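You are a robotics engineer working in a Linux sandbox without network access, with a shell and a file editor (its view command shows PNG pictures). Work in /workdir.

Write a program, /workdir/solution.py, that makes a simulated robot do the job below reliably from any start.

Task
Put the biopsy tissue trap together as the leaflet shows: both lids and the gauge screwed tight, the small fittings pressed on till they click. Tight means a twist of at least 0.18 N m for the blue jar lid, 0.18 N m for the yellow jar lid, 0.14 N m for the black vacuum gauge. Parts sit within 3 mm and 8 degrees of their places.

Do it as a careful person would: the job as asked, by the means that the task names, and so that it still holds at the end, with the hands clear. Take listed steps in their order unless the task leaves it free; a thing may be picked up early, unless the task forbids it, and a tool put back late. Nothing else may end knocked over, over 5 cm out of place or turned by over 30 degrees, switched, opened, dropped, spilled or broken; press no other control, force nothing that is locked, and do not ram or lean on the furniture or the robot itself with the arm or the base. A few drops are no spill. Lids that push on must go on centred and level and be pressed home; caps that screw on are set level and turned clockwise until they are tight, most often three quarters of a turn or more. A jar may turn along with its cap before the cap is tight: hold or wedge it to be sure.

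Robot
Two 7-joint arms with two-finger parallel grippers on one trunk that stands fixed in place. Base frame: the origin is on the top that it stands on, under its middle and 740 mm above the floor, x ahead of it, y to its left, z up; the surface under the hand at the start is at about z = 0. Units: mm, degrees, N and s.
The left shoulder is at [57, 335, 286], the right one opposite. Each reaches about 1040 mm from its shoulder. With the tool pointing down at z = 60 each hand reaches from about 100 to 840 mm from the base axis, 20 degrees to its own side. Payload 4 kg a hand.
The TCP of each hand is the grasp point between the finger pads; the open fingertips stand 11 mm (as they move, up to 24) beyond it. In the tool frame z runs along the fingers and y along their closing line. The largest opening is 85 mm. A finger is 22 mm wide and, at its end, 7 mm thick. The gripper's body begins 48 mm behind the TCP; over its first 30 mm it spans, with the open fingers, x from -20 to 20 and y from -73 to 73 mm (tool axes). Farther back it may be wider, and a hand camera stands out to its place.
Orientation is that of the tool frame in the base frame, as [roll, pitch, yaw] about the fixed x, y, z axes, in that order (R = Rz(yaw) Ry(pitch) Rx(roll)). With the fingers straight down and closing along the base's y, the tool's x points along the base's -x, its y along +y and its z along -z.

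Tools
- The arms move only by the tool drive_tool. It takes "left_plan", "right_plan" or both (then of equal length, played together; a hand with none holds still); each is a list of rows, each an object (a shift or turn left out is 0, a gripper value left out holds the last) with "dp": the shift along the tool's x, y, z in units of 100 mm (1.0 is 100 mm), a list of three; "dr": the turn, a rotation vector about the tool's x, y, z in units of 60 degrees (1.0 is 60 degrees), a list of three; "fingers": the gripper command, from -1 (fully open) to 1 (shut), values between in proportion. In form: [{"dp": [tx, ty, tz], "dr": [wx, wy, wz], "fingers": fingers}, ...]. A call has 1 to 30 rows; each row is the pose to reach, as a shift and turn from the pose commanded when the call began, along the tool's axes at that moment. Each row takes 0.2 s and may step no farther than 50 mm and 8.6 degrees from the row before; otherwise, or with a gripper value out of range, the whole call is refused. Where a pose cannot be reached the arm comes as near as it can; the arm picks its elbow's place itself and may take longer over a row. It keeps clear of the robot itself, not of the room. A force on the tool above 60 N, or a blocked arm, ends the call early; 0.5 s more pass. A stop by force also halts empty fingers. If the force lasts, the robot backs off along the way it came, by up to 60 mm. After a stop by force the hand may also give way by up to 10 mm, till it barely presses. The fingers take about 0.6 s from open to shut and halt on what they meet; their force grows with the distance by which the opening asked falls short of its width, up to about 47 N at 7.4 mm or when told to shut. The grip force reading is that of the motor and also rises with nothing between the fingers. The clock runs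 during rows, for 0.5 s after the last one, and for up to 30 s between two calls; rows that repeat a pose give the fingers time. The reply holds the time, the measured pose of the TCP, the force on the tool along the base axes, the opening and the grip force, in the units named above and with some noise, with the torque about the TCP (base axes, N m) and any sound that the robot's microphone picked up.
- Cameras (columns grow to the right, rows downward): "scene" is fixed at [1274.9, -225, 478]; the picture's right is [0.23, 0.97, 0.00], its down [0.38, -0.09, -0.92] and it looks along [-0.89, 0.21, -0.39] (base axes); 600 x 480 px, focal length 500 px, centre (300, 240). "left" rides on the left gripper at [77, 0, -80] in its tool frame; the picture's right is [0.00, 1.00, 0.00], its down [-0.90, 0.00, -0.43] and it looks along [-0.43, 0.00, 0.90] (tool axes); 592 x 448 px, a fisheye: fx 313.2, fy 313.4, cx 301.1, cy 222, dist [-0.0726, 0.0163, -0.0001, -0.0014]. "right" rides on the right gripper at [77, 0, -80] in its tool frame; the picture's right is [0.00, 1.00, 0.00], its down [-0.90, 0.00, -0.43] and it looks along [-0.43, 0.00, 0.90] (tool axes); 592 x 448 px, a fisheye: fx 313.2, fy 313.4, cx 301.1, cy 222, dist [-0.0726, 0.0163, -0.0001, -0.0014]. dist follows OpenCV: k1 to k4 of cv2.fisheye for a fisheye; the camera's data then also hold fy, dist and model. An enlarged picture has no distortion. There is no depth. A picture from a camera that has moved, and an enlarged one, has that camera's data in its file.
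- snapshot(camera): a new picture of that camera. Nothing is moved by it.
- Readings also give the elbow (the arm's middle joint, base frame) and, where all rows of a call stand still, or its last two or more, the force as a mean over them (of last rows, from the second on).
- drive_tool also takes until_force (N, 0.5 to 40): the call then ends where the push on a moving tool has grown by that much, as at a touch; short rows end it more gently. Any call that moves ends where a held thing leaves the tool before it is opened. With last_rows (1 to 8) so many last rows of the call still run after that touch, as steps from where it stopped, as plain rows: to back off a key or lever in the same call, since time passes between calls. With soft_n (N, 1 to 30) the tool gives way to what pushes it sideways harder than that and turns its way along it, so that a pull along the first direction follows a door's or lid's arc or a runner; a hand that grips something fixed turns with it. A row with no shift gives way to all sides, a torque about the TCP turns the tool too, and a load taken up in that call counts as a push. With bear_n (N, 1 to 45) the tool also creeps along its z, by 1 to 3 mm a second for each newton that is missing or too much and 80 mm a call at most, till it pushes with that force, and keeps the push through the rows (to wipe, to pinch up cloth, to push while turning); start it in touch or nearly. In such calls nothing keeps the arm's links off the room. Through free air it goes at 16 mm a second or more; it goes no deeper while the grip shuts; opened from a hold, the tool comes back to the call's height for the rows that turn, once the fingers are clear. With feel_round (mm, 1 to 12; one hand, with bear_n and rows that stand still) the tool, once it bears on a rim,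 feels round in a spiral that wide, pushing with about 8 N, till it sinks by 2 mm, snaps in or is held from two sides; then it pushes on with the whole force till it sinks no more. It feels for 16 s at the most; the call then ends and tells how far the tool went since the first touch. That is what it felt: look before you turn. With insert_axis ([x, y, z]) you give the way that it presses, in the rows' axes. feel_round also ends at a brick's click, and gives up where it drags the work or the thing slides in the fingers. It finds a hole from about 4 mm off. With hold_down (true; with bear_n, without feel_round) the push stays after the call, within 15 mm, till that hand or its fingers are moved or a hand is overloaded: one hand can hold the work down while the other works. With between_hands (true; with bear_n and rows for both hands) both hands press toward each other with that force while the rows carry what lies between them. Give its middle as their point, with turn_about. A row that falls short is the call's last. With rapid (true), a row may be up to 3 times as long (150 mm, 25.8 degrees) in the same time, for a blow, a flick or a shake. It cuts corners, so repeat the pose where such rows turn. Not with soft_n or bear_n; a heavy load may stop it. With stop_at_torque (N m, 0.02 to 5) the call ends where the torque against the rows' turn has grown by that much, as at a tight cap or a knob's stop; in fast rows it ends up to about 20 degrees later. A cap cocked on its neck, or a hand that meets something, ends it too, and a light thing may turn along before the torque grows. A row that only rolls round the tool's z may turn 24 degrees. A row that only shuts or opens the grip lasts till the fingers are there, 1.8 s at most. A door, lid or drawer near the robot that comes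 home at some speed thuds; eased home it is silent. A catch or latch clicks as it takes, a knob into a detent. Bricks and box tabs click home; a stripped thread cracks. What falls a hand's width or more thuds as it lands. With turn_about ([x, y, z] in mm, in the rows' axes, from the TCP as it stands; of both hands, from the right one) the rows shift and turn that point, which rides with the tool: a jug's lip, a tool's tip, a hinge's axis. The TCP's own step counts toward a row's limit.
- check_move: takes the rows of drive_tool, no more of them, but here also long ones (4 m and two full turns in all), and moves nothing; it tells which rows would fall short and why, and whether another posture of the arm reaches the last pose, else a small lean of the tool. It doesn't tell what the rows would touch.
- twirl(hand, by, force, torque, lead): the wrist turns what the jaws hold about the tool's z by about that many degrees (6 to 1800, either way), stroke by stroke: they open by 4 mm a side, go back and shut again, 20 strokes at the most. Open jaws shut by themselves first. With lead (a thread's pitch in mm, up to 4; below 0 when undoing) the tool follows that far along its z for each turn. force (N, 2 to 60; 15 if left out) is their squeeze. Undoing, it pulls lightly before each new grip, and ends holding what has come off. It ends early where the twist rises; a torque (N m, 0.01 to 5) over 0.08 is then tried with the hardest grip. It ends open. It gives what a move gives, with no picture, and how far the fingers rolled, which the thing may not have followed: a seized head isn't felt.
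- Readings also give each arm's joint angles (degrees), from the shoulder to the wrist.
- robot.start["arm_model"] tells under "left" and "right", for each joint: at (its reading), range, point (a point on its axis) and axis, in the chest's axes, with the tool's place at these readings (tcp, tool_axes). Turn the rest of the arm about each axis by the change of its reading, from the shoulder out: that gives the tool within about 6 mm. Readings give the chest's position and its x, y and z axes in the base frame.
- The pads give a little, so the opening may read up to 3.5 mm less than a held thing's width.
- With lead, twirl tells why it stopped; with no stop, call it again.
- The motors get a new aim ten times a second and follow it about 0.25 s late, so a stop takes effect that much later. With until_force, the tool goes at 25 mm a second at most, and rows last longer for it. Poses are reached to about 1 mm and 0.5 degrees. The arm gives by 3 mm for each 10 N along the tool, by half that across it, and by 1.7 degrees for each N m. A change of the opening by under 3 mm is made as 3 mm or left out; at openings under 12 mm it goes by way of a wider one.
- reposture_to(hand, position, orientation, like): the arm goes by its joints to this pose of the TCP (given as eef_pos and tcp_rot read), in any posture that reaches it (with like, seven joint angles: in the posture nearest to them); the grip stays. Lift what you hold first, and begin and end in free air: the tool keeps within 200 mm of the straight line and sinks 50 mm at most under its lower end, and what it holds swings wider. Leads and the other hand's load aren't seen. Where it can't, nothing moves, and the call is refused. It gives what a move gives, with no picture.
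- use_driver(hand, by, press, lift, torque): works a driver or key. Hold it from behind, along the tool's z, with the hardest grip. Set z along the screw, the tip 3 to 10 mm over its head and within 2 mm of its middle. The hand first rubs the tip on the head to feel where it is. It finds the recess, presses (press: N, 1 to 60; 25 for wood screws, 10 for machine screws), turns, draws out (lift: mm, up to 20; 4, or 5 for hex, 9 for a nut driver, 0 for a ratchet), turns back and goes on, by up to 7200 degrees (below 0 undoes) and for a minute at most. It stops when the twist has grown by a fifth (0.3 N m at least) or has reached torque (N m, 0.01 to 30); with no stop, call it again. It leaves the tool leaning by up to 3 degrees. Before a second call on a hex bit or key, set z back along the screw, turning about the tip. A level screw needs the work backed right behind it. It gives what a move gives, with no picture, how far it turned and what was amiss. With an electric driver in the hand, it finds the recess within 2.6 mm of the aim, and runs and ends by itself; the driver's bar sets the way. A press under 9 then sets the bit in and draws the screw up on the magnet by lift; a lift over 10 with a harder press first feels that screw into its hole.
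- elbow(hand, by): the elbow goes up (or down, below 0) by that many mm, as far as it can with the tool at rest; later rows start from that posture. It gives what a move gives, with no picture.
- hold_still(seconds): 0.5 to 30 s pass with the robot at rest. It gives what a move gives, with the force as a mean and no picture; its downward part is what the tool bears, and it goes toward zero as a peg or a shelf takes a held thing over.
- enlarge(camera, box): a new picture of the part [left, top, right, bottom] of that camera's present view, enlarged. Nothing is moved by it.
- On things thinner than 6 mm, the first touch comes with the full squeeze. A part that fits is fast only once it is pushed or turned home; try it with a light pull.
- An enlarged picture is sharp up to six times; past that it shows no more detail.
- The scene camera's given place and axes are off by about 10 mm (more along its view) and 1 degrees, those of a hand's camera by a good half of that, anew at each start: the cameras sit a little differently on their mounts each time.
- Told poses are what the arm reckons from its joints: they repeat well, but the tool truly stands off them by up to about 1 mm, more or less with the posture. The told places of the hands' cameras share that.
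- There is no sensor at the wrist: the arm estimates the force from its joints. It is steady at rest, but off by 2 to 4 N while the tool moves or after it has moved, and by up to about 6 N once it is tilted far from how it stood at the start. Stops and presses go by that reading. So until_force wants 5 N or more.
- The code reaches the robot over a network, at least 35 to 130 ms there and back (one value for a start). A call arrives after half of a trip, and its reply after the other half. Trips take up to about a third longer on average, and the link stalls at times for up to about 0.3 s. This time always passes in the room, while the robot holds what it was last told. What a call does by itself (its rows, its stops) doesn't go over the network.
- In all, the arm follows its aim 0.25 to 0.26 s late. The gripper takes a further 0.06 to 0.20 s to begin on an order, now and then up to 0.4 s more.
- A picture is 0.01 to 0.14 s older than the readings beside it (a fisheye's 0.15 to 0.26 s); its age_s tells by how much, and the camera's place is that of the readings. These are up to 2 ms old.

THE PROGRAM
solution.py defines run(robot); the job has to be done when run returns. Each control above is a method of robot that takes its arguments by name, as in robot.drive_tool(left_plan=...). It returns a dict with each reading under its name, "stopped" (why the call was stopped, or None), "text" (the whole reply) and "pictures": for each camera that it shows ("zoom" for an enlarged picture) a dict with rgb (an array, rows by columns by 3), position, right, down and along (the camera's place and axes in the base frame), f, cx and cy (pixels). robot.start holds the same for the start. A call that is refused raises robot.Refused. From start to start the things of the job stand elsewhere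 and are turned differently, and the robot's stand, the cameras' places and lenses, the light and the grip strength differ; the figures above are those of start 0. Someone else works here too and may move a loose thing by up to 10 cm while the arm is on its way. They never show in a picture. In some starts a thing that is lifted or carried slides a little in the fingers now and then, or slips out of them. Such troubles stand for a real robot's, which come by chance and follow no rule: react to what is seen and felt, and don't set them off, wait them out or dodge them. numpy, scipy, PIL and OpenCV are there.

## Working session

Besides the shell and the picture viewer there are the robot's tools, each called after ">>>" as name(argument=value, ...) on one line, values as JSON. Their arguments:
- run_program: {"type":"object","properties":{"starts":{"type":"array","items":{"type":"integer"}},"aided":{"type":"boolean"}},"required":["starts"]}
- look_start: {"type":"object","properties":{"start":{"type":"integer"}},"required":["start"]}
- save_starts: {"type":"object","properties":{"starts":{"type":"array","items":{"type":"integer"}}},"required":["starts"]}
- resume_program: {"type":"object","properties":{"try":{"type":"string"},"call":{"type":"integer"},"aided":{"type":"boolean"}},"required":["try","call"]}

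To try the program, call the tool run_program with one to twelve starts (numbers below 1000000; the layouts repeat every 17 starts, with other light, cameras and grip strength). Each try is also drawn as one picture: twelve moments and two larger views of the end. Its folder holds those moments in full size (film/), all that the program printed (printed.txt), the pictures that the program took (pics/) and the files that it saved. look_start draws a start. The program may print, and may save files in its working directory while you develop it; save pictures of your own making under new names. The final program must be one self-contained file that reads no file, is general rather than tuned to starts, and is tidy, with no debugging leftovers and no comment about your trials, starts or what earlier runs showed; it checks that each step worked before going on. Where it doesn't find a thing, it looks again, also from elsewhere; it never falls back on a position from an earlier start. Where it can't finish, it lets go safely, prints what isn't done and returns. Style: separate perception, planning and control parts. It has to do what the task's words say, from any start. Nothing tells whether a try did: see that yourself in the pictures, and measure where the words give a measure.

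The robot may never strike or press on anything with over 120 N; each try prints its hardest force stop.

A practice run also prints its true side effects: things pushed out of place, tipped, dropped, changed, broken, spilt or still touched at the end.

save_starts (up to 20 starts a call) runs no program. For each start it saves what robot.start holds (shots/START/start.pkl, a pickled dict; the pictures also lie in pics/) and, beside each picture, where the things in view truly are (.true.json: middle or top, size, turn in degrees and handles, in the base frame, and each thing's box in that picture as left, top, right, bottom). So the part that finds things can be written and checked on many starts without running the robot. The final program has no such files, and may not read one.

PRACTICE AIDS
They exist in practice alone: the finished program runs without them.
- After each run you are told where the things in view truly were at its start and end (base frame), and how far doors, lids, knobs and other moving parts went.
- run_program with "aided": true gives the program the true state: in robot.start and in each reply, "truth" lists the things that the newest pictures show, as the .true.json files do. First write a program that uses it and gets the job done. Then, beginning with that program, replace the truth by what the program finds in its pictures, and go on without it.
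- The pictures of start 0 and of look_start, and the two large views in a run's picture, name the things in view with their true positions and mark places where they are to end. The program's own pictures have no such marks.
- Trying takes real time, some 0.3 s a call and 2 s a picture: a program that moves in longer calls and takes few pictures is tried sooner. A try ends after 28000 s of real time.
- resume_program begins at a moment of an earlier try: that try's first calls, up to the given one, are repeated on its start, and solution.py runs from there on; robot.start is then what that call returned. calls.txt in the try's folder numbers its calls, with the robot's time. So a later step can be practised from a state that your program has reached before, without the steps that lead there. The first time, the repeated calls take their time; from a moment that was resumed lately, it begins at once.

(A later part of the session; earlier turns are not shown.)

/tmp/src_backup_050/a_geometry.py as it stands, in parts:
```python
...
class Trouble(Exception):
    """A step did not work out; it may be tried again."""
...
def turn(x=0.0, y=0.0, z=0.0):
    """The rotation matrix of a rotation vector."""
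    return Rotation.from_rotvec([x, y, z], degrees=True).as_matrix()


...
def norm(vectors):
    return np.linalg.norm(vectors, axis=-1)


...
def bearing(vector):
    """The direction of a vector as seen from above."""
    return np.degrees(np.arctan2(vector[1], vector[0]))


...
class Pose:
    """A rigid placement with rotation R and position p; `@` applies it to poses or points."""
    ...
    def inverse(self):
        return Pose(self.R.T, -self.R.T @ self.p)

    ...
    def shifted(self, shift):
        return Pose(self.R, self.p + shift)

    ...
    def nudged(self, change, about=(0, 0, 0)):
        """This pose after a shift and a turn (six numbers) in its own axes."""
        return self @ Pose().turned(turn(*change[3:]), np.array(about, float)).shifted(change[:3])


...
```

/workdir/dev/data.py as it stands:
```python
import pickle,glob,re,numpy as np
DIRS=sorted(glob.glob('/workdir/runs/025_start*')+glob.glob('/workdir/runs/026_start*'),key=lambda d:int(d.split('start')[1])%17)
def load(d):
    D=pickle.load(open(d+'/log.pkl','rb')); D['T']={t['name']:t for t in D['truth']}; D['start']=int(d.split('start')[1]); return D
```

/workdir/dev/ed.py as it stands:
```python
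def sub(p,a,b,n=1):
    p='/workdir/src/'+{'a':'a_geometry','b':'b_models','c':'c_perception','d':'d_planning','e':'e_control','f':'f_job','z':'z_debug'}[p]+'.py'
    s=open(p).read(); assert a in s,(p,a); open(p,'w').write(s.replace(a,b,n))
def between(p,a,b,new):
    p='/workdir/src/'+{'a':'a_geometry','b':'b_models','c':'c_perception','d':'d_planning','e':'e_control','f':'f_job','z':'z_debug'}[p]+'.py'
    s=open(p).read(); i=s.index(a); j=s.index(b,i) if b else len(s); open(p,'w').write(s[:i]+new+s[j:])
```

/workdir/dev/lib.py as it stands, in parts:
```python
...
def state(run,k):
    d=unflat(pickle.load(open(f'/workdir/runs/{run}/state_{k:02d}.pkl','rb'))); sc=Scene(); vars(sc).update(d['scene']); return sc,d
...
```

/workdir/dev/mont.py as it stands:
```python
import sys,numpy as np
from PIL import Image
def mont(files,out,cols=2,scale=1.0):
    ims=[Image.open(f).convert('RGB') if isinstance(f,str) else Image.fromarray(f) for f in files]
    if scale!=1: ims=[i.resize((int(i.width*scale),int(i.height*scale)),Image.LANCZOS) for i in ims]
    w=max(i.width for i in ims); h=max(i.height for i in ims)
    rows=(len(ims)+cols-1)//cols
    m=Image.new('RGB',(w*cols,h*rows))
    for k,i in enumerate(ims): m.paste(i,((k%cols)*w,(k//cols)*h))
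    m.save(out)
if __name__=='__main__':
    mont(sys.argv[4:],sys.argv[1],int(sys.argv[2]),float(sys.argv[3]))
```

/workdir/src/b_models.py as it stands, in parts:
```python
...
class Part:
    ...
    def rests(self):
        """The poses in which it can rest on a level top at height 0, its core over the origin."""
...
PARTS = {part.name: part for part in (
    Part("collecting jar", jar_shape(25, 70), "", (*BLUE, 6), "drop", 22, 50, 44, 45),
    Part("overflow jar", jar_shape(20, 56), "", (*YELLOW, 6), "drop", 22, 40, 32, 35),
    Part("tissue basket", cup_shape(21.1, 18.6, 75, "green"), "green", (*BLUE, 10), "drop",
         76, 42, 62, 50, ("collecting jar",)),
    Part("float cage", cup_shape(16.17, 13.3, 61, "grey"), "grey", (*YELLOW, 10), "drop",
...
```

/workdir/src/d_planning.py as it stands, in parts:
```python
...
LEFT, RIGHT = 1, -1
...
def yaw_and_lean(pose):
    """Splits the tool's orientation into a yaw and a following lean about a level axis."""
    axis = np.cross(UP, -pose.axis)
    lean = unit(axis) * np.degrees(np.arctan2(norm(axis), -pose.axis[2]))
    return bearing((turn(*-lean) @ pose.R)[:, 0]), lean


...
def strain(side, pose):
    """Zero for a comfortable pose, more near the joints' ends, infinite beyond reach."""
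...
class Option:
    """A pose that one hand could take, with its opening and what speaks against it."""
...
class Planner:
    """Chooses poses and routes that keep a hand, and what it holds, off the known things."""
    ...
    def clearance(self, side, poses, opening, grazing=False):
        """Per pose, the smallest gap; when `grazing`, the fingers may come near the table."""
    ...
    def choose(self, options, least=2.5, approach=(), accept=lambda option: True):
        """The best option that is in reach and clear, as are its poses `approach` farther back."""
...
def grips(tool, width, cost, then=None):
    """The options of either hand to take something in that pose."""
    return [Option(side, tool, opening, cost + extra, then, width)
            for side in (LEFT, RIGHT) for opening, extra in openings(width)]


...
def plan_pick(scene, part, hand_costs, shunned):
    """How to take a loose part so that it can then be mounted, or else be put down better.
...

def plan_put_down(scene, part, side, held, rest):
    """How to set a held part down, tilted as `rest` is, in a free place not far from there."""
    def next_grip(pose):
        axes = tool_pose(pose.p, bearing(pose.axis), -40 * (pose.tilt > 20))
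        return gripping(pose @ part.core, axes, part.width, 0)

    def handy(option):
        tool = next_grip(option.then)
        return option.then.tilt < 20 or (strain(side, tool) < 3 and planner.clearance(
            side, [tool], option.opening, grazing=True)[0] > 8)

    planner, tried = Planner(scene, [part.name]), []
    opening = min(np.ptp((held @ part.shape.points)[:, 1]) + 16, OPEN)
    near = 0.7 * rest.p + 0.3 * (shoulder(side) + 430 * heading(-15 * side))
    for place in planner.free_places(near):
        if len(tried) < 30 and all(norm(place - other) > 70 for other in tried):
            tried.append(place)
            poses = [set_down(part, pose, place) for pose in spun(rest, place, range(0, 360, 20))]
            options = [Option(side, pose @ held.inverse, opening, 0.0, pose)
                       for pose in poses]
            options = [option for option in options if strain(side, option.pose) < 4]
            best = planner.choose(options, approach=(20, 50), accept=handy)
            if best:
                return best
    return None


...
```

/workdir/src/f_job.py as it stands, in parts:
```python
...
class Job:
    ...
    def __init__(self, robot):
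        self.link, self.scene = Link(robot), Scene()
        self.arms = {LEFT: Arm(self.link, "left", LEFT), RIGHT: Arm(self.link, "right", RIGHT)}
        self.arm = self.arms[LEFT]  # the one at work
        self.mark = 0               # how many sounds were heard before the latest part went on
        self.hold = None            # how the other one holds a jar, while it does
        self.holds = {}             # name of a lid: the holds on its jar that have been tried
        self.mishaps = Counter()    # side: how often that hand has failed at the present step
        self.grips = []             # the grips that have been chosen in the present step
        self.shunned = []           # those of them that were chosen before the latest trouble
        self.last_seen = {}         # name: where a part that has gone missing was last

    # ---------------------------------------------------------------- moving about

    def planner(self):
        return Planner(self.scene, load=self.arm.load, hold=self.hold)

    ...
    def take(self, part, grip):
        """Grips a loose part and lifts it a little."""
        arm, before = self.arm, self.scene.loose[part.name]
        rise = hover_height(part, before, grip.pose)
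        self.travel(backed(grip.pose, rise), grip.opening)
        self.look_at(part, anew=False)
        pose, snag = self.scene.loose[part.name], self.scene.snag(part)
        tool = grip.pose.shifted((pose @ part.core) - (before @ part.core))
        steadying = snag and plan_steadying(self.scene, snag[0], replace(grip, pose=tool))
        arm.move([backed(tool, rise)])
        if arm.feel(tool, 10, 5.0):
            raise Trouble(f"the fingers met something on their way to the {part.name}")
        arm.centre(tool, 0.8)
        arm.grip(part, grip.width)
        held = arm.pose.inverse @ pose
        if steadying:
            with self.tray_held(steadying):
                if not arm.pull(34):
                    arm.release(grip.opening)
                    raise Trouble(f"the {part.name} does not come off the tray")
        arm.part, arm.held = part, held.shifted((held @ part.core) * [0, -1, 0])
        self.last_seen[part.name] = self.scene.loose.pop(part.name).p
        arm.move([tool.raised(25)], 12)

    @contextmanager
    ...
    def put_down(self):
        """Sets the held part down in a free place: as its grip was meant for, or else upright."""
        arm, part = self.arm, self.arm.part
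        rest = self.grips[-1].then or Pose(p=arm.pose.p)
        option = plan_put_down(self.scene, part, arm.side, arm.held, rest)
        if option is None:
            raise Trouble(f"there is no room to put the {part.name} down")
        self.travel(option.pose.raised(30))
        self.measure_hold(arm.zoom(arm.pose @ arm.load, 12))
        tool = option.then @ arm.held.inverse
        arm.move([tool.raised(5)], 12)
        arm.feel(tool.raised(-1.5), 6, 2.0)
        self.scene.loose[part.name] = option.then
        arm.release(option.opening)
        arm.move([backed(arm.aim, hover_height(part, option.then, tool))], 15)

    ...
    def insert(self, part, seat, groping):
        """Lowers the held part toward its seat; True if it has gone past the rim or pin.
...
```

```bash
cd /workdir; cat src/e_control.py; cat dev/lib.py; cat /tmp/t12.py; ls runs | tail -30
```

```text
# ======================================================================================
# Control
# ======================================================================================

CREEP, GIVE = 0.1, 0.15  # mm that the tool moves sideways per N along it, and per N across it
YIELD = 0.3              # mm that it moves along its axis per N along it


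class Slipped(Trouble):
    """The held part has left the fingers."""


class Link:
    """The connection to the robot: its latest readings and the sounds heard so far."""

    def __init__(self, robot):
        self.robot, self.readings, self.sounds = robot, dict(robot.start), []

    def call(self, tool, **arguments):
        try:
            reply = getattr(self.robot, tool)(**arguments)
        except self.robot.Refused as refusal:
            raise Trouble(f"{tool} was refused: {refusal}") from refusal
        self.readings.update(reply)
        self.sounds += [line for line in reply["text"].splitlines() if line.startswith("heard")]
        return reply

    def clicked_since(self, mark):
        return any("snap" in sound or "click" in sound for sound in self.sounds[mark:])


class Arm:
    """One arm with its gripper and its camera."""

    def __init__(self, link, name, side):
        self.link, self.name, self.side = link, name, side
        self.camera = Camera()
        self.lens = Picture(link.robot.start["pictures"][name], Camera())
        self.lens_at = self.pose.inverse @ self.lens.told
        self.aim = self.pose  # the pose that the arm was last told to take
        self.part, self.held = None, None  # what it holds, and its pose in the tool's frame
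        self.width = 0.0  # the opening at its last grip

    def reading(self, key):
        return self.link.readings[f"{self.name}_{key}"]

    @property
    def pose(self):
        angles = Rotation.from_euler("xyz", self.reading("tcp_rot"), degrees=True)
        return Pose(angles.as_matrix(), self.reading("eef_pos"))

    @property
    def opening(self):
        return float(np.clip(self.reading("opening"), 0, OPEN))

    @property
    def yaw(self):
        return yaw_and_lean(self.pose)[0]

    @property
    def load(self):
        """The points of what it holds, in the tool's frame."""
        return self.part and self.held @ self.part.shape.points

    @property
    def inward(self):
        """The level direction toward its shoulder; a push makes the tool creep the other way."""
        return unit((shoulder(self.side) - self.pose.p) * [1, 1, 0])

    @property
    def contorted(self):
        """Whether the wrist has got into a posture from which planned routes would not work."""
        twist, flex = self.reading("joint angles")[4:6]
        return flex < -20 or abs(twist) > 150

    def _drive(self, rows, **options):
        """Plays rows; gives why they ended early, or None."""
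        stop = self.link.call("drive_tool", **{f"{self.name}_plan": rows}, **options)["stopped"]
        if self.part and ("left the tool" in (stop or "") or self.opening < self.width - 6):
            self.aim = self.pose
            raise Slipped(f"the {self.part.name} slipped out of the fingers")
        return stop

    def _row(self, pose):
        step = self.aim.inverse @ pose
        return {"dp": (step.p / 100).tolist(), "dr": (turn_of(step.R) / 60).tolist()}

    def follow(self, poses, stride=40.0, opening=None, **options):
        """Moves through poses in rows at most a stride long; gives why it stopped, or None."""
        dense = []
        for start, end in zip([self.aim] + poses, poses):
            change = turn_of(start.R.T @ end.R)
            count = int(np.ceil(max(norm(end.p - start.p) / stride, norm(change) / 7.5, 1e-9)))
            dense += [Pose(start.R @ turn(*share * change), start.p + share * (end.p - start.p))
                      for share in np.arange(1, count + 1) / count]
        for first in range(0, len(dense), 30):
            chunk = dense[first:first + 30]
            rows = [self._row(pose) for pose in chunk]
            if opening is not None:
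                rows[0]["fingers"] = 1 - 2 * opening / OPEN
            stop, reached = self._drive(rows, **options), self.pose
            miss, twist = reached.p - chunk[-1].p, turn_of(reached.R @ chunk[-1].R.T)
            # The aim is not reported; while the arm runs free it is pulled toward the readings.
            self.aim = reached if stop or norm(miss) > 3 else Pose(
                turn(*0.35 * twist) @ chunk[-1].R, chunk[-1].p + 0.35 * miss)
            if stop:
                return stop
        return None

    def move(self, poses, stride=40.0, opening=None, within=5.0):
        """Moves through free air and comes to rest, at most `within` from the last pose."""
        stop = self.follow(poses + poses[-1:], stride, opening)
        if not stop and 3 < norm(self.pose.p - poses[-1].p) < 12:
            stop = self.follow(poses[-1:] * 2)
        if stop:
            raise Trouble(f"the {self.name} hand was stopped on its way: {stop}")
        if norm(self.pose.p - poses[-1].p) > within:
            raise Trouble(f"the {self.name} hand fell short of its goal")

    def centre(self, pose, within=0.35):
        """Comes down onto a pose, again if need be, till the hand is right over it."""
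        for _ in range(4):
            self.move([pose])
            if norm((self.pose.p - pose.p)[:2]) < within:
                return
            self.move([pose.raised(3)])
        self.move([pose])

    def feel(self, pose, force=6.0, stride=3.0):
        """Moves slowly toward a pose; True if it meets something first."""
        stop = self.follow([pose], stride, until_force=force)
        return stop is not None or norm(self.pose.p - pose.p) > 3

    def set_fingers(self, opening):
        self._drive([{"fingers": 1 - 2 * float(opening) / OPEN}] * 2)

    def grip(self, part, width):
        self.set_fingers(0)
        self.width = self.opening
        if not width - 4 < self.opening < width + 2.5:
            raise Trouble(f"the fingers shut to {self.opening:.0f} mm on the {part.name}")

    def pull(self, force):
        """Pulls up steadily on what it has gripped; True if that comes loose in time."""
        start = self.pose.p[2]
        for _ in range(30):
            load = -self.reading("ft_force")[2]
            if load < force / 4 and self.pose.p[2] > start + 10:
                self.aim = self.pose
                return True
            rise = np.clip(YIELD * (force - load), -2, 4)
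            self._drive([{"dp": (self.pose.R.T @ UP * rise / 100).tolist()}] * 20)
        return False

    def release(self, opening):
        self.part = self.held = None
        self.set_fingers(opening)

    def bear(self, force, rows=4, shift=(0, 0, 0), **options):
        """Pushes along the tool with a force, and moves aside by `shift` meanwhile."""
        row = {"dp": (self.pose.R.T @ shift / 100).tolist()}
        self._drive([row] * rows, bear_n=force, **options)
        self.aim = self.pose

    def press(self, force, **options):
        """Raises a downward push to a force and keeps it straight."""
        load = np.array(self.reading("ft_force"))
        shift = CREEP * (force - load[2]) * self.inward + GIVE * load * [1, 1, 0]
        self.bear(force, shift=shift, **options)

    def feel_round(self, force, radius):
        """Pushes straight down and feels round for the hole or the pin under the held part."""
        self._drive([{}] * 3, bear_n=force, feel_round=radius,
                    insert_axis=(self.pose.R.T @ -UP).tolist())
        self.bear(2)

    def wiggle(self, force, radius):
        """Pushes along the tool while it goes round a small circle, so that a cap drops home."""
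        circle = [radius * heading(angle) for angle in range(0, 541, 45)] + [np.zeros(3)] * 2
        shifts = (circle + CREEP * force * self.inward) @ self.pose.R
        self._drive([{"dp": (shift / 100).tolist()} for shift in shifts], bear_n=force)
        self.aim = self.pose

    def roll(self, angle, stride, **options):
        """Turns the tool about its axis; gives how far it went and whether it was stopped."""
        before, count = self.reading("joint angles")[6], int(np.ceil(abs(angle) / stride))
        rows = [{"dr": [0, 0, float(angle * k / count / 60)]} for k in range(1, count + 1)]
        start = self.pose
        stop = self._drive(rows, **options)
        self.aim = self.pose
        went = turn_of(start.R.T @ self.pose.R)[2]
        guess = np.sign(angle) * abs(self.reading("joint angles")[6] - before)
        return guess + wrap(went - guess), stop is not None

    def lift_elbow(self):
        """Brings the elbow back up if it has sunk."""
        if self.reading("elbow")[2] < posture(self.side, self.pose)[1][2] - 25:
            self.link.call("elbow", hand=self.name, by=400)

    def reposture(self, pose):
        angles = Rotation.from_matrix(pose.R).as_euler("xyz", degrees=True)
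        self.link.call("reposture_to", hand=self.name, position=pose.p.tolist(),
                       orientation=angles.tolist(), like=posture(self.side, pose)[0].tolist())
        self.aim = self.pose

    def _picture(self, data, screens):
        own = [(block, self.pose) for block in finger_blocks(self.opening)]
        return Picture(data, self.camera, own + list(screens))

    def snapshot(self, screens=()):
        data = self.link.call("snapshot", camera=self.name)["pictures"][self.name]
        return self._picture(data, screens)

    def enlarge(self, box, screens=()):
        box = [float(edge) for edge in box]
        data = self.link.call("enlarge", camera=self.name, box=box)["pictures"]["zoom"]
        return self._picture(data, screens)

    def panorama(self, screens=()):
        """A picture, and the two halves of its free part enlarged."""
        halves = [self.enlarge([left, 30, left + 230, 260], screens) for left in (70, 300)]
        return [self.snapshot(screens)] + halves

    def zoom(self, points, margin, screens=()):
        """An enlarged picture of some points and a margin around them."""
        local = (self.pose @ self.lens_at @ self.camera.mount).inverse @ points
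        pixels, size = self.lens.pixels(local), np.array(self.lens.rgb.shape[1::-1])
        half = np.ptp(pixels, axis=0).max() / 2 + margin * self.lens.focal[0] / norm(local).mean()
        half = np.clip(half, 40, 0.4 * size.min())
        middle = np.clip((pixels.min(0) + pixels.max(0)) / 2, half, size - half)
        return self.enlarge(np.r_[middle - half, middle + half], screens)
import glob,sys,time,pickle,json
sys.path.insert(0,'/workdir/dev')
for f in sorted(glob.glob('/workdir/src/[a-y]_*.py')): exec(compile(open(f).read(),f,'exec'))
from data import DIRS,load
from mont import mont
np.set_printoptions(precision=2,suppress=True,linewidth=200)
def overlay(pic,items,up=1,col=(255,0,255)):
    im=cv2.resize(np.ascontiguousarray(pic.rgb),None,fx=up,fy=up,interpolation=cv2.INTER_CUBIC)
    for shape,pose in items:
        pts,_,_=seen_outline(shape,pose,pic,max(.5,3/up/pic.scale(pose.p)))
        for u in ((pic.project(pose@pts)+.5)*up).astype(int):
            if 0<=u[0]<im.shape[1] and 0<=u[1]<im.shape[0]: im[u[1],u[0]]=col
    return im
def truth_of(T,name):
    c=[t for n,t in T.items() if all(w in n for w in name.split()) and not(name=='float' and 'cage' in n)]
    return c[0] if c else None
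def survey(d):
    """pictures of a logged survey, mounts fitted to the true stand"""
    D=load(d); cams={h:Camera() for h in('left','right')}
    P=[Picture(l['pic'],cams[l['hand']]) for l in D['log']]
    for p in P:
        if p.bend is not None: p.screens.append((Block((-500,500),(12,500),(50,60)),p.told))
    t=D['T']['trap stand']; R=turn(z=t['yaw']); S=Pose(R,[*t['centre'][:2],0])
    for h,c in cams.items():
        Q=[p for p in P if p.camera is c and p.bend is None]; c.balance(Q); Q=in_view(STAND,S,Q)
        calibrate(c,Q,S,.01)
        D['q'+h]=match(STAND,S,Q,1)[0]
    return D,P,S,cams
def scene_of(start):
    d=pickle.load(open(f'/workdir/dev/scenes/scene{start}.pkl','rb')); sc=Scene(); sc.table=d['table']; sc.heap=d['heap']
    sc.trays=[Pose(*t) for t in d['trays']]; sc.stand=Pose(*d['stand']); sc.leaflet=Pose(*d['leaflet']); sc.loose={n:Pose(*q) for n,q in d['loose'].items()}
    return sc
STARTS=[int(d.split('start')[1]) for d in DIRS]
def plot_scene(sc,out,centre=None,half=450,extra=(),size=800):
    im=np.full((size,size,3),255,np.uint8); c=np.array([420,0.]) if centre is None else np.array(centre[:2]); k=size/2/half
    uv=lambda P: np.c_[size/2-(P[:,1]-c[1])*k,size/2-(P[:,0]-c[0])*k].astype(int)
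    for u in uv(Plan.cells[~sc.table.ravel()]): cv2.circle(im,tuple(map(int,u)),1,(220,220,220),-1)
    P=sc.points(); P=P[np.argsort(P[:,2])]; col=cv2.applyColorMap(np.uint8(np.clip(P[:,2]/100,0,1)*255)[:,None],cv2.COLORMAP_JET)[:,0]
    for u,q in zip(uv(P),col): cv2.circle(im,tuple(map(int,u)),1,tuple(map(int,q)),-1)
    for sp in extra:
        for u,r in zip(uv(sp[:,:3]),sp[:,3]): cv2.circle(im,tuple(map(int,u)),int(r*k),(0,0,0),1)
    cv2.imwrite(out,im)
def unflat(x):
    if isinstance(x, tuple) and len(x) == 3 and isinstance(x[0], str) and x[0] == "Pose": return Pose(x[1], x[2])
    if isinstance(x, dict): return {k: unflat(v) for k, v in x.items()}
    if isinstance(x, list): return [unflat(v) for v in x]
    return x
def state(run,k):
    d=unflat(pickle.load(open(f'/workdir/runs/{run}/state_{k:02d}.pkl','rb'))); sc=Scene(); vars(sc).update(d['scene']); return sc,d
def replay(run,count=10):
    """the first `count` panoramas of a run, by side"""
    import os
    files=sorted(glob.glob(f'/workdir/runs/{run}/pics/*.json'),key=lambda f:int(os.path.basename(f).split('_')[0]))
    files=[f for f in files if not os.path.basename(f).startswith('000') and 'true' not in f]
    cams={LEFT:Camera(),RIGHT:Camera()}; views={LEFT:[],RIGHT:[]}; pend=[]; n=0
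    def rd(f):
        d=json.load(open(f)); d['rgb']=cv2.imread(f[:-4]+'png')[...,::-1].copy(); return d
    for f in files:
        if 'zoom' in f: pend.append(f); continue
        if 'scene' in f or len(pend)<2: pend=[]; continue
        side=LEFT if 'left' in os.path.basename(f) else RIGHT; d=rd(f); told=Picture(d,Camera()).told
        tool=told@Pose(np.transpose([[0,1,0],[-.903,0,-.43],[-.43,0,.903]]),CAMERA_AT).inverse
        own=[(b,tool) for b in finger_blocks(85)]
        views[side]+=[Picture(x,cams[side],own) for x in [d]+[rd(g) for g in pend[-2:]]]; pend=[]; n+=1
        if n==count: break
    for s in cams: cams[s].balance(sharp(views[s]))
    return views,cams
import sys,os; sys.path.insert(0,'/workdir/dev')
from lib import *
sc,d=state('050_start110',13); part=PARTS['silencer']; p0=sc.loose[part.name]
print(p0.p,bearing(p0.axis),sc.leaflet.p,len(Planner(sc,[part.name]).free_places(p0.p)))
plot_scene(sc,'/tmp/m.png')
im=cv2.imread('/tmp/m.png'); k=800/900
for q in Planner(sc,[part.name]).free_places(p0.p): cv2.circle(im,(int(400-q[1]*k),int(400-(q[0]-420)*k)),3,(0,160,0),-1)
cv2.imwrite('/tmp/m.png',im)
rng=np.random.default_rng(0)
for k in range(8):
    pose=sc.loose[part.name]=p0.shifted(np.r_[rng.normal(size=2)*1.5,0]).turned(turn(z=rng.normal()*3),p0.p)
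    t=time.time(); g=plan_pick(sc,part,{RIGHT:0,LEFT:1},[]); held=g.pose.inverse@pose
    y,l=yaw_and_lean(g.pose); res=[]
    for j in range(4):
        h=held.nudged(np.r_[rng.normal(size=3)*.4,rng.normal(size=3)*.3]) if j else held
        o=plan_put_down(sc,part,g.side,h,g.then); res.append(o and (o.then.p[:2].round(),round(strain(g.side,o.pose),1)))
    print(g.side,f'yaw {y:.0f} lean {norm(l):.0f} then {g.then.tilt:.0f} w {g.width} {time.time()-t:.0f}s',res)
050_start109
050_start110
050_start111
050_start112
050_start113
050_start114
050_start115
050_start117
051_start204
051_start205
051_start206
051_start207
051_start208
051_start210
051_start218
051_start219
051_start220
051_start226
052_start226
053_start226
054_start240
054_start243
054_start245
054_start246
054_start247
054_start248
054_start249
054_start250
054_start251
054_start260
```

```bash
cd /workdir/runs/054_start246; ls; cat printed.txt; wc -l calls.txt; tail -80 calls.txt | cut -c1-220
```

```text
calls.txt
film
film.png
pics
printed.txt
solution.py
Trouble: the tissue basket is not in its place.
Trouble: there is no room to put the silencer down.
Trouble: there is no room to put the silencer down.
Trouble: there is no room to put the silencer down.
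Trouble: there is no room to put the silencer down.
Trouble: there is no room to put the silencer down.
Trouble: there is no room to put the silencer down.
Trouble: there is no room to put the silencer down.
Not done: silencer.
832 calls.txt
753 1272.0 s drive_tool
754 1274.4 s drive_tool
755 1274.4 s enlarge
756 1274.6 s snapshot
757 1278.2 s drive_tool
758 1280.6 s drive_tool
759 1283.3 s drive_tool
760 1284.9 s drive_tool
761 1284.9 s enlarge
762 1286.0 s drive_tool
763 1287.8 s drive_tool
764 1288.7 s drive_tool
765 1290.1 s drive_tool
766 1291.5 s drive_tool
767 1294.6 s drive_tool
768 1297.4 s drive_tool
769 1300.1 s drive_tool
770 1300.2 s enlarge
771 1300.3 s snapshot
772 1302.7 s drive_tool
773 1303.6 s drive_tool
774 1305.1 s drive_tool
775 1314.0 s drive_tool
776 1315.4 s drive_tool
777 1316.8 s drive_tool
778 1317.9 s drive_tool
779 1321.6 s drive_tool
780 1323.1 s drive_tool
781 1323.2 s enlarge
782 1323.3 s snapshot
783 1327.0 s drive_tool
784 1327.9 s drive_tool
785 1329.7 s drive_tool
786 1331.1 s drive_tool
787 1332.5 s drive_tool
788 1333.8 s drive_tool
789 1335.0 s drive_tool
790 1338.8 s drive_tool
791 1340.4 s drive_tool
792 1340.5 s enlarge
793 1341.5 s snapshot
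794 1345.7 s drive_tool
795 1345.7 s enlarge
796 1346.8 s drive_tool
797 1348.7 s drive_tool
798 1349.7 s drive_tool
799 1351.0 s drive_tool
800 1352.4 s drive_tool
801 1356.4 s drive_tool
802 1357.9 s drive_tool
803 1358.0 s enlarge
804 1359.7 s drive_tool
805 1361.1 s drive_tool
806 1362.7 s drive_tool
807 1364.0 s drive_tool
808 1367.6 s drive_tool
809 1367.7 s enlarge
810 1368.5 s snapshot
811 1372.8 s drive_tool
812 1374.5 s drive_tool
813 1374.6 s enlarge
814 1375.8 s drive_tool
815 1377.8 s drive_tool
816 1378.7 s drive_tool
817 1379.9 s drive_tool
818 1381.3 s drive_tool
819 1383.6 s drive_tool
820 1384.9 s drive_tool
821 1387.3 s drive_tool
822 1389.3 s drive_tool
823 1391.4 s drive_tool
824 1392.9 s drive_tool
825 1394.8 s drive_tool
826 1396.8 s drive_tool
827 1398.7 s drive_tool
828 1400.7 s drive_tool
829 1402.6 s drive_tool
830 1404.6 s drive_tool
831 1406.5 s drive_tool
832 1408.5 s drive_tool
```

```bash
cd /workdir; cat src/b_models.py; sed -n '/^class Scene/,$p' src/c_perception.py
```

```text
# ======================================================================================
# Models of the things
# ======================================================================================

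TRAY_HALF = np.array([110.0, 140.0])
TRAY_FLOOR, TRAY_RIM = 4.0, 12.0
STUD_Y, STUD_TOP, BAR_TOP = -46.0, 31.0, 22.0
BLUE_X, YELLOW_X, RING_Y = -42.0, 42.0, 30.0
BARB_X, GAUGE_X, KNOB_X, SILENCER_X = -78.0, -30.0, 30.0, 76.0
PLATE, BAR = Block((-100, 100), (-66, 66), (0, 6)), Block((-94, 94), (-59.3, -32.8), (6, BAR_TOP))


def socket(radius, colour):
    """The start of a profile: the underside of a fitting, with its bore."""
    return [(0, 9), (4.2, 9), (4.2, 0, colour), (radius, 0, colour)]


def spigot(foot, top, colour, radius=4.0):
    """The end of a profile: a pin with a bevelled tip."""
    return [(radius, foot, colour), (radius, top - 1, colour), (radius - 1, top, colour), (0, top)]


def jar_shape(radius, height):
    wall = [(0, 0), (radius, 0), (radius, height), (radius - 3.3, height)]
    stripes = [Lathe([(radius, z)], clear=True) for z in (21.7, 29.7, 39.0)]
    return Shape(Lathe(wall, clear=True), *stripes, grain=3.0)


def cup_shape(radius, inside, height, colour):
    return Shape(Lathe([(0, 0, colour), (radius, 0), (radius, height - 8, colour),
                        (radius, height, colour), (inside, height, colour),
                        (inside, height - 15), (inside, 3), (0, 3)], smooth=(2, 5)), grain=3.0)


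def lid_shape(radius, colour):
    return Shape(Lathe([(0, 18), (radius - 3, 18), (radius - 3, 0, colour), (radius, 0, colour),
                        (radius, 20.5, colour), (radius - 1.5, 22, colour)]
                       + spigot(22, 31, colour)))


def pipe_shape():
    def tube(start, end):
        along = np.subtract(end, start).astype(float)
        lean = turn(x=-np.degrees(np.arctan2(along[1], along[2])))
        return Lathe([(0, 0), (6, 0, "grey"), (6, norm(along)), (0, norm(along))],
                     Pose(lean, start), smooth=(1, 2))

    solids = [tube((0, -35, 34), (0, 35, 34))]
    for side in (-1, 1):
        solids += [Lathe(socket(8.5, "grey") + [(8.5, 16, "grey"), (6, 16), (0, 16)],
                         Pose(p=(0, 42 * side, 0))),
                   tube((0, 42 * side, 16), (0, 42 * side, 28)),
                   tube((0, 41 * side, 29), (0, 37 * side, 33))]
    return Shape(*solids)


def stand_shape(colours):
    solids = [PLATE, BAR]
    for x, outside, colour in zip((BLUE_X, YELLOW_X), (29.95, 24.9), colours):
        inside = outside - 4.38
        solids.append(Lathe([(inside, 6), (outside, 6, colour), (outside, 22, colour),
                             (inside + 1.5, 22, colour), (inside, 20.5, colour), (inside, 6)],
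                            Pose(p=(x, RING_Y, 0)), smooth=(5,)))
    for x, radius in ((BARB_X, 4), (GAUGE_X, 3), (KNOB_X, 4), (SILENCER_X, 4)):
        solids.append(Lathe(spigot(BAR_TOP, STUD_TOP, None, radius), Pose(p=(x, STUD_Y, 0))))
    return Shape(*solids, grain=3.0)


EMPTY_STAND = stand_shape(("blue", "yellow"))
STAND = stand_shape((None, None))  # the jars hide the colours of its rings
TRAY = Shape(*[Block((side * 107, side * 110), (-128, 128), (3, TRAY_RIM)) for side in (-1, 1)],
             *[Block((-98, 98), (side * 137, side * 140), (3, TRAY_RIM)) for side in (-1, 1)],
             *[Block((-9, 9), (0, 3), (3, TRAY_RIM),
                     pose=Pose(turn(z=-45 * a * b), (103 * a, 133 * b, 0)))
               for a in (-1, 1) for b in (-1, 1)], grain=4.0)
SHOULDER = np.array([60.0, 330.0, 285.8])
# The robot's own mast and the two columns that carry its arms.
TRUNK = Shape(Lathe([(47, 0), (47, 47), (40, 50), (32, 84)]),
              Block((-95, 66), (-25, 25), (84, 105)), Block((-60, 14), (-13, 13), (105, 500)),
              *[Lathe([(47, 0), (47, 330), (0, 330)], Pose(p=SHOULDER * [1, side, 0]))
                for side in (-1, 1)], grain=6.0)
TRUNK_SCREENS = [Block((-95, 66), (-40, 40), (0, 105)), Block((-60, 14), (-13, 13), (105, 500)),
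                 Block((13, 107), (283, 377), (0, 400)), Block((13, 107), (-283, -377), (0, 400))]
LEAFLET = Shape(Block((-210, 210), (-96, 96), (0, 3)),
                Block((-210, 210), (0, 4), (0, 300), "grey", Pose(turn(x=-30), (0, -96, 5))),
                grain=6.0)


@dataclass(eq=False)
class Part:
    """A part of the trap and how it is mounted."""

    name: str
    shape: Shape
    colour: str           # what to look for first; "" for glass and mirror metal
    seat: tuple           # its foot on the finished trap, in the stand's frame
    joint: str            # "drop", "screw" or "press"
    entry: float          # the height of the rim or pin that its foot has to pass
    width: float          # between the fingers
    tips: float           # how far over its foot the fingertips hold it
    waist: float          # where along its axis it is held while it lies
    carriers: tuple = ()  # the parts that it sits in or on, if not the stand itself
    round: bool = True    # whether it looks the same from all sides
    travel: float = 0.0   # how far it sinks as it is screwed or pressed home
    turns: float = 0.0    # the turns of its thread

    @cached_property
    def lowest(self):
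        """The height of its foot where the fingers let go of it."""
        if self.joint == "drop":
            return max(self.seat[2], self.entry + 1.5 - self.tips)
        return self.seat[2] + self.travel

    @cached_property
    def core(self):
        """A point within the part."""
        return np.array([0, 0, self.shape.height / 2 if self.round else self.waist])

    @cached_property
    def rests(self):
        """The poses in which it can rest on a level top at height 0, its core over the origin."""
        tilts = [0.0, 90.0]
        if self.round:
            profile = self.shape.solids[0].profile
            section = np.vstack([profile, profile * [-1, 1]])
            hull = ConvexHull(section)
            tilts = []
            for ends, (across, along, _) in zip(section[hull.simplices], hull.equations):
                span = np.sort((ends - self.core[1:]) @ [-along, across])
                if across > -1e-6 and span[1] - span[0] > 7 and span[0] < 3 and span[1] > -6:
                    tilts.append(np.degrees(np.arctan2(abs(across), -along)))
        poses = [Pose(turn(y=tilt)) @ Pose(p=-self.core) for tilt in sorted(tilts)]
        return [pose.raised(-(pose @ self.shape.points)[:, 2].min()) for pose in poses]


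BLUE, YELLOW = (BLUE_X, RING_Y), (YELLOW_X, RING_Y)
PARTS = {part.name: part for part in (
    Part("collecting jar", jar_shape(25, 70), "", (*BLUE, 6), "drop", 22, 50, 44, 45),
    Part("overflow jar", jar_shape(20, 56), "", (*YELLOW, 6), "drop", 22, 40, 32, 35),
    Part("tissue basket", cup_shape(21.1, 18.6, 75, "green"), "green", (*BLUE, 10), "drop",
         76, 42, 62, 50, ("collecting jar",)),
    Part("float cage", cup_shape(16.17, 13.3, 61, "grey"), "grey", (*YELLOW, 10), "drop",
         62, 32, 48, 40, ("overflow jar",)),
    Part("float", Shape(Lathe([(0, 0, "orange"), (10, 0, "orange"), (12, 2, "orange"),
                               (12, 25, "orange"), (9, 28, "orange"), (0, 28)])),
         "orange", (*YELLOW, 14), "drop", 71, 24, 17, 16, ("float cage",)),
    Part("blue lid", lid_shape(28.28, "blue"), "blue", (*BLUE, 67.7), "screw",
         76, 56, 6, 13, ("collecting jar",), travel=6.3, turns=1.5),
    Part("yellow lid", lid_shape(23.27, "yellow"), "yellow", (*YELLOW, 53.7), "screw",
         62, 46, 6, 13, ("overflow jar",), travel=6.3, turns=1.5),
    Part("check valve", Shape(Lathe(socket(9, "purple") + [(9, 21.2, "purple"), (8.2, 22, "purple")]
                                    + spigot(22, 33, "purple")), grain=2.0),
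         "purple", (*BLUE, 90), "press", 99, 18, 7, 12, ("blue lid",), travel=1.0),
    Part("air filter", Shape(Lathe(socket(9, "grey") + [
        (9, 14, "grey"), (16, 14, "grey"), (18, 16), (18, 18, "green"), (18, 22), (18, 24, "grey"),
        (16, 26, "grey"), (9, 26, "grey"), (9, 36, "grey")] + spigot(36, 47, "grey"))),
         "grey", (*YELLOW, 76), "press", 85, 36, 12, 20, ("yellow lid",), travel=1.0),
    Part("link pipe", pipe_shape(), "grey", (0, RING_Y, 112), "drop",
         123, 12, 26, 34, ("check valve", "air filter"), round=False),
    Part("vacuum gauge", Shape(Lathe(socket(10, None) + [
        (10, 13), (19, 13, "black"), (19, 24.6), (17.2, 26, "grey"), (0, 26)])),
         "grey", (GAUGE_X, STUD_Y, BAR_TOP), "screw", STUD_TOP, 38, 11, 19, travel=3.0, turns=3.0),
    Part("hose barb", Shape(Lathe(socket(9, None) + [
        (9, 13), (8.2, 14), (3.8, 14), (3.8, 22.5), (5.6, 22.5), (3.8, 32), (0, 32)]), grain=2.0),
         "", (BARB_X, STUD_Y, BAR_TOP), "press", STUD_TOP, 18, 3, 9, travel=1.0),
    Part("regulator knob", Shape(Lathe(socket(13.18, "red") + [
        (13.18, 17, "red"), (12.18, 18, "red"), (0, 18)])),
         "red", (KNOB_X, STUD_Y, BAR_TOP), "press", STUD_TOP, 26, 5, 10, travel=1.0),
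    Part("silencer", Shape(Lathe(socket(9, "brass") + [
        (9, 12), (7.6, 12, "brass"), (7.5, 26, "brass"), (5.5, 28, "brass"), (0, 28)]), grain=2.0),
         "brass", (SILENCER_X, STUD_Y, BAR_TOP), "press", STUD_TOP, 18, 3, 11, travel=1.0),
)}
class Scene:
    """What is known about the things on the table."""

    def __init__(self):
        self.table = np.ones(Plan.size, bool)
        self.heap = np.zeros(Plan.size, bool)  # cells under bulky things of unknown shape
        self.trays, self.stand, self.leaflet = [], None, None
        self.loose = {}    # name: pose in the base frame
        self.mounted = {}  # name: pose in the stand's frame

    def read_furniture(self, pictures):
        """Finds the table, the trays, the leaflet and other bulky things."""
        self.table, self.heap = Plan.under(find_table(pictures), -3), np.zeros(Plan.size, bool)
        self.trays = [tray for tray in find_trays(pictures, self.table) if tray]
        score, leaflet = find_leaflet(pictures, self.open_cells(["leaflet"]))
        self.leaflet = leaflet if score > LIKELY else self.leaflet
        pictures = self.screened(pictures)
        covered = Plan.share(pictures, ["other"], 0) > 0.7
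        self.heap = find_bulk(pictures) & covered & ~Plan.grown(~self.open_cells(), 10)

    def read_part(self, part, pictures, near=None, least=LIKELY):
        """Looks for a loose part in the pictures, all over or near a place."""
        zones = [self.open_cells([part.name])]
        if near is not None:
            plate = self.open_cells([part.name, "stand"]) & ~zones[0]
            plate &= ~Plan.under(self.stand @ BAR.corners, 10)
            around = (norm(Plan.cells - near[:2]) < 230).reshape(Plan.size)
            zones = [zone & around for zone in (zones[0], plate)]
        score, pose = max((find_part(part, pictures, zone, self.floor) for zone in zones),
                          key=lambda result: result[0])
        if score > least:
            self.loose[part.name] = pose

    def check_part(self, part, picture, anew):
        """Corrects a loose part's pose, trying all its rests if `anew`; False if it is gone."""
        pose, views = self.loose[part.name], [picture.behind(self.things([part.name, "trays"]))]
        if not anew and views[0].sees(pose @ part.shape.points[::9]).mean() < 0.5:
            return True
        results = [resting(part, sweep(part.shape, [pose], views, 8, 2.0), views, wary=anew)]
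        if anew and (results[0][0] < CERTAIN or pose.tilt > 20):
            results.append(part_among(part, views, lambda _: [pose @ part.core], self.floor,
                                      Plan.grown(self.open_cells([part.name, "stand"]), 4)))
        score, pose = max(results, key=lambda result: result[0])
        if score > LIKELY:
            self.loose[part.name] = pose
        return score > LIKELY

    def check_around(self, place, picture):
        """Looks anew for those loose parts around a place that the picture shows to be gone."""
        for name, pose in list(self.loose.items()):
            shape, view = PARTS[name].shape, picture.behind(self.things([name, "trays"]))
            if (norm(pose.p - place) < 200 and view.sees(pose @ shape.points[::9]).mean() > 0.9
                    and sweep(shape, [pose], [view], 6, 2.0)[0][0] < 0.6 * LIKELY):
                self.read_part(PARTS[name], [picture], pose.p, SURE)

    def check_stand(self, pictures, reach=6.0):
        """Corrects the stand's pose by up to about `reach`; False if it is not there."""
        views = [picture.behind(self.things(["stand", "trays"])) for picture in pictures]
        guess = reach > 10 and track(STAND, self.stand, views, reach, 30, 5.0)[1] or self.stand
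        pose = refine(STAND, sweep(STAND, [guess], views, 6, 2.0)[0][1], views,
                      level_slack(3, 1.5, 1.0), (3, 2, 1.2, 0.8, 0.5))
        score = match(STAND, pose, views, 1.0)[0]
        if score > LIKELY:
            self.stand = pose
        return score > LIKELY

    def find_mounted(self, part, picture):
        """Finds a part that was put onto the trap, even if it perches; gives (score, pose)."""
        pose = self.stand @ self.mounted[part.name]
        views = [picture.behind(self.things([part.name]))]
        reaches, twist = (3, 2, 1.2, 0.8, 0.5), 0.01 if part.round else 1.0
        seated = best_of(part.shape, [(0, pose)], views, [1.2, 1.2, 1.5, 1, 1, twist], reaches, 0.7)
        perches = [pose.raised(rise) for rise in np.linspace(0, part.entry - part.seat[2], 3)]
        perched = best_of(part.shape, sweep(part.shape, perches, views, 8, 2.0, 2), views,
                          [4, 4, 4, 8, 8, 5 * twist], reaches, 0.7)
        return perched if perched[0] > seated[0] + 0.15 else seated

    def seat_for(self, part, spin, picture):
        """The pose that a part is to take, lined up with its carriers as the picture shows them."""
        seat, tops = self.stand @ Pose(spin, part.seat), []
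        for name in part.carriers:
            shape, view = PARTS[name].shape, picture.behind(self.things([name]))
            pose = refine(shape, self.stand @ self.mounted[name], [view],
                          [0.6, 0.6, 0.3, 0.3, 0.3, 0.01], (1.5, 1.0, 0.7, 0.5))
            tops.append(pose @ (0, 0, shape.height))
        if len(tops) == 2:
            twist = bearing(self.stand.R.T @ (tops[1] - tops[0]))
            seat = seat.turned(turn(z=twist), seat.p)
        return seat.shifted((np.mean(tops or [seat.p], axis=0) - seat.p) * [1, 1, 0])

    def snag(self, part):
        """The tray whose rim a standing part's foot is stuck on, and the spot; or None."""
        pose = self.loose[part.name]
        points = pose @ part.shape.points
        low = points[points[:, 2] < TRAY_RIM - 2]
        for tray in self.trays if pose.tilt < 20 else []:
            beyond = (np.abs(tray.inverse @ low)[:, :2] - TRAY_HALF).max(1)
            astride = (cdist(low[beyond > 0], low[beyond < -3]) < 6).any(1)
            if astride.any():
                return tray, low[beyond > 0][astride].mean(0)
        return None

    def screens(self):
        return [(LEAFLET.solids[1], self.leaflet)] if self.leaflet else []

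    def screened(self, pictures):
        return [picture.behind(self.screens()) for picture in pictures]

    def floor(self, place):
        """The height of what a thing at that place stands on."""
        tops = [(tray, TRAY_HALF, TRAY_FLOOR) for tray in self.trays]
        tops.append((self.stand, PLATE.high[:2], PLATE.high[2]))
        return max(height * (np.abs(pose.inverse @ [*place[:2], 0])[:2] < half).all()
                   for pose, half, height in tops)

    def open_cells(self, without=()):
        """The cells of the table that nothing known stands on."""
        taken = Plan.grown(self.heap, 5) | (norm(Plan.cells) < 50).reshape(Plan.size)
        for side in (-1, 1):
            taken |= (norm(Plan.cells - SHOULDER[:2] * [1, side]) < 52).reshape(Plan.size)
        for shape, pose in self.things(["trays", "trunk", *without]):
            taken |= Plan.under(pose @ shape.points, 3)
        return self.table & ~taken

    def things(self, without=()):
        """All known things as (shape, pose), but for those named."""
        named = [("trunk", TRUNK, Pose()), ("stand", STAND, self.stand),
                 ("leaflet", LEAFLET, self.leaflet)]
        named += [("trays", TRAY, tray) for tray in self.trays]
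        named += [(name, PARTS[name].shape, pose) for name, pose in self.loose.items()]
        named += [(name, PARTS[name].shape, self.stand @ pose)
                  for name, pose in self.mounted.items()]
        return [(shape, pose) for name, shape, pose in named if pose and name not in without]

    def points(self, without=()):
        """Points all over the known things; bulky things of unknown shape count as mounds."""
        cells = Plan.cells[self.heap.ravel()]
        tops = 15 + 2 * Plan.depth(self.heap | ~self.table)[self.heap]
        mound = [np.c_[cells, share * np.minimum(tops, 130)] for share in (0.3, 0.65, 1.0)]
        return np.vstack(mound + [pose @ shape.points for shape, pose in self.things(without)])
```

```bash
cd /workdir; cat > /tmp/t13.py <<'E'
import sys,os; sys.path.insert(0,'/workdir/dev')
from lib import *
sc,d=state('050_start110',13); part=PARTS['silencer']
rng=np.random.default_rng(int(sys.argv[1]))
for k in range(10):
    rest=part.rests[1]
    pose=sc.loose[part.name]=(Pose(turn(z=rng.uniform(0,360)))@rest).shifted(np.r_[262,5,0]+np.r_[rng.normal(size=2)*15,0])
    try: g=plan_pick(sc,part,{RIGHT:0,LEFT:1},[])
    except Trouble as e: print(e); continue
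    held=g.pose.inverse@pose
    y,l=yaw_and_lean(g.pose); res=[]
    o=plan_put_down(sc,part,g.side,held,g.then)
    gap=Planner(sc,[part.name]).clearance(g.side,[o.pose],o.opening,grazing=True)[0]
    del sc.loose[part.name]
    for j in range(6):
        h=held.nudged(np.r_[rng.normal(size=3)*.6,rng.normal(size=3)*.6]) if j else held
        o2=plan_put_down(sc,part,g.side,h,g.then); res.append(o2 is not None)
    print(g.side,f'bearing {bearing(pose.axis):.0f} yaw {y:.0f} lean {norm(l):.0f} then {g.then.tilt:.0f} gap {gap:.1f} strain {strain(g.side,o.pose):.1f}',res,flush=True)
print([round(r.tilt) for r in part.rests])
E
nproc; for s in 1 2 3; do python3 /tmp/t13.py $s > /tmp/t13_$s.txt 2>&1 & done; wait; cat /tmp/t13_*.txt; ls runs/054_start246/pics | tail -12
```

```text
2
1 bearing -176 yaw -176 lean 32 then 0 gap 3.0 strain 2.2 [True, True, True, True, True, True]
-1 bearing -139 yaw 131 lean 0 then 90 gap 15.2 strain 1.4 [True, True, True, True, True, True]
-1 bearing -130 yaw 50 lean 0 then 90 gap 15.2 strain 1.4 [True, True, True, True, True, True]
-1 bearing -125 yaw -35 lean 24 then 90 gap 17.8 strain 0.6 [True, True, True, True, True, True]
1 bearing -81 yaw -81 lean 38 then 0 gap 20.9 strain 1.7 [True, True, True, True, True, True]
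-1 bearing 72 yaw 72 lean 38 then 0 gap 19.9 strain 3.7 [True, True, True, True, True, True]
-1 bearing -75 yaw 15 lean 0 then 90 gap 15.2 strain 1.8 [True, True, True, True, True, True]
1 bearing -73 yaw -73 lean 32 then 0 gap 5.5 strain 2.8 [True, True, True, True, True, True]
-1 bearing -89 yaw 91 lean 14 then 90 gap 15.9 strain 0.2 [True, True, True, True, True, True]
-1 bearing -159 yaw 21 lean 0 then 90 gap 15.2 strain 1.4 [True, True, True, True, True, True]
[0, 90, 96, 180]
-1 bearing 94 yaw 94 lean 44 then 0 gap 11.6 strain 3.8 [True, True, True, True, True, True]
-1 bearing -54 yaw -54 lean 41 then 0 gap 22.0 strain 3.7 [True, True, True, True, True, True]
-1 bearing 162 yaw 72 lean 0 then 90 gap 15.1 strain 2.1 [True, True, True, True, True, True]
-1 bearing 109 yaw 109 lean 0 then 90 gap 15.1 strain 2.1 [True, True, True, True, True, True]
-1 bearing -103 yaw 77 lean 14 then 90 gap 15.9 strain 0.3 [True, True, True, True, True, True]
-1 bearing 96 yaw 96 lean 7 then 90 gap 15.3 strain 0.1 [True, True, True, True, True, True]
-1 bearing 169 yaw 79 lean 0 then 90 gap 15.2 strain 1.9 [True, True, True, True, True, True]
1 bearing -136 yaw -136 lean 32 then 0 gap 3.0 strain 2.2 [True, True, True, True, True, True]
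-1 bearing 8 yaw 8 lean 12 then 90 gap 15.4 strain 0.1 [True, True, True, True, True, True]
-1 bearing -143 yaw 127 lean 0 then 90 gap 15.2 strain 2.2 [True, True, True, True, True, True]
[0, 90, 96, 180]
-1 bearing 31 yaw 31 lean 44 then 0 gap 22.0 strain 2.8 [True, True, True, True, True, True]
-1 bearing 75 yaw -15 lean 0 then 90 gap 15.2 strain 1.9 [True, True, True, True, True, True]
-1 bearing 61 yaw 61 lean 41 then 0 gap 13.9 strain 2.8 [True, True, True, True, True, True]
1 bearing -81 yaw -81 lean 41 then 0 gap 18.4 strain 4.0 [True, True, True, True, True, True]
-1 bearing 140 yaw 50 lean 0 then 90 gap 15.2 strain 2.1 [True, True, True, True, True, True]
-1 bearing -55 yaw 35 lean 0 then 90 gap 15.1 strain 2.1 [True, True, True, True, True, True]
1 bearing 10 yaw 10 lean 32 then 0 gap 3.4 strain 3.1 [True, True, True, True, True, True]
-1 bearing -138 yaw 132 lean 0 then 90 gap 15.2 strain 2.1 [True, True, True, True, True, True]
-1 bearing -32 yaw -32 lean 35 then 0 gap 11.6 strain 3.8 [True, False, False, True, True, False]
-1 bearing -43 yaw -43 lean 44 then 0 gap 10.5 strain 3.6 [True, True, True, True, True, True]
[0, 90, 96, 180]
849_right.json
849_right.png
851_zoom.json
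851_zoom.png
859_zoom.json
859_zoom.png
865_zoom.json
865_zoom.png
866_right.json
866_right.png
869_zoom.json
869_zoom.png
```

```bash
cd /workdir; cat > /tmp/e1.py <<'E'
import sys; sys.path.insert(0,'/workdir/dev')
from ed import *
sub('d','''def plan_put_down(scene, part, side, held, rest):
    """How to set a held part down, tilted as `rest` is, in a free place not far from there."""
''','''def plan_put_down(scene, part, side, held, rest, choosy=True):
    """How to set a held part down, tilted as `rest` is, in a free place not far from there.

    Unless `choosy`, awkward postures will do, and places where it is hard to take again.
    """
''')
sub('d','''            options = [Option(side, pose @ held.inverse, opening, 0.0, pose)
                       for pose in poses]
            options = [option for option in options if strain(side, option.pose) < 4]
            best = planner.choose(options, approach=(20, 50), accept=handy)
''','''            options = [Option(side, pose @ held.inverse, opening, 0.0, pose) for pose in poses]
            best = planner.choose(
                [option for option in options if strain(side, option.pose) < (4 if choosy else 6)],
                2.5 if choosy else 0.5, (20, 50), lambda option: not choosy or handy(option))
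''')
sub('f','''        self.last_seen = {}         # name: where a part that has gone missing was last
''','''        self.last_seen = {}         # name: where a part that has gone missing was last
        self.way_back = None        # how to leave the held part where it was taken from
''')
sub('f','''        self.last_seen[part.name] = self.scene.loose.pop(part.name).p
''','''        self.last_seen[part.name] = self.scene.loose.pop(part.name).p
        self.way_back = replace(grip, pose=tool, then=pose)
''')
sub('f','''        """Sets the held part down in a free place: as its grip was meant for, or else upright."""
        arm, part = self.arm, self.arm.part
        rest = self.grips[-1].then or Pose(p=arm.pose.p)
        option = plan_put_down(self.scene, part, arm.side, arm.held, rest)
        if option is None:
            raise Trouble(f"there is no room to put the {part.name} down")
''','''        """Sets the held part down in a free place: as its grip was meant for, or else upright.

        If there is no such place, it goes back to where it came from.
        """
        arm, part = self.arm, self.arm.part
        task = self.scene, part, arm.side, arm.held, self.grips[-1].then or Pose(p=arm.pose.p)
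        option = plan_put_down(*task) or plan_put_down(*task, choosy=False) or self.way_back
''')
E
python3 /tmp/e1.py; awk 'length>100' src/[a-f]*.py; sed -i 's/o2=plan_put_down(sc,part,g.side,h,g.then); res.append(o2 is not None)/o2=plan_put_down(sc,part,g.side,h,g.then); o3=o2 or plan_put_down(sc,part,g.side,h,g.then,False); res.append(1 if o2 else o3 and round(strain(g.side,o3.pose),1))/' /tmp/t13.py; python3 /tmp/t13.py 3
```

```text
-1 bearing 31 yaw 31 lean 44 then 0 gap 22.0 strain 2.8 [1, 1, 1, 1, 1, 1]
-1 bearing 75 yaw -15 lean 0 then 90 gap 15.2 strain 1.9 [1, 1, 1, 1, 1, 1]
-1 bearing 61 yaw 61 lean 41 then 0 gap 13.9 strain 2.8 [1, 1, 1, 1, 1, 1]
1 bearing -81 yaw -81 lean 41 then 0 gap 18.4 strain 4.0 [1, 1, 1, 1, 1, 1]
-1 bearing 140 yaw 50 lean 0 then 90 gap 15.2 strain 2.1 [1, 1, 1, 1, 1, 1]
-1 bearing -55 yaw 35 lean 0 then 90 gap 15.1 strain 2.1 [1, 1, 1, 1, 1, 1]
1 bearing 10 yaw 10 lean 32 then 0 gap 3.4 strain 3.1 [1, 1, 1, 1, 1, 1]
-1 bearing -138 yaw 132 lean 0 then 90 gap 15.2 strain 2.1 [1, 1, 1, 1, 1, 1]
-1 bearing -32 yaw -32 lean 35 then 0 gap 11.6 strain 3.8 [1, np.float64(5.7), np.float64(5.8), 1, 1, np.float64(5.9)]
-1 bearing -43 yaw -43 lean 44 then 0 gap 10.5 strain 3.6 [1, 1, 1, 1, 1, 1]
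[0, 90, 96, 180]
```

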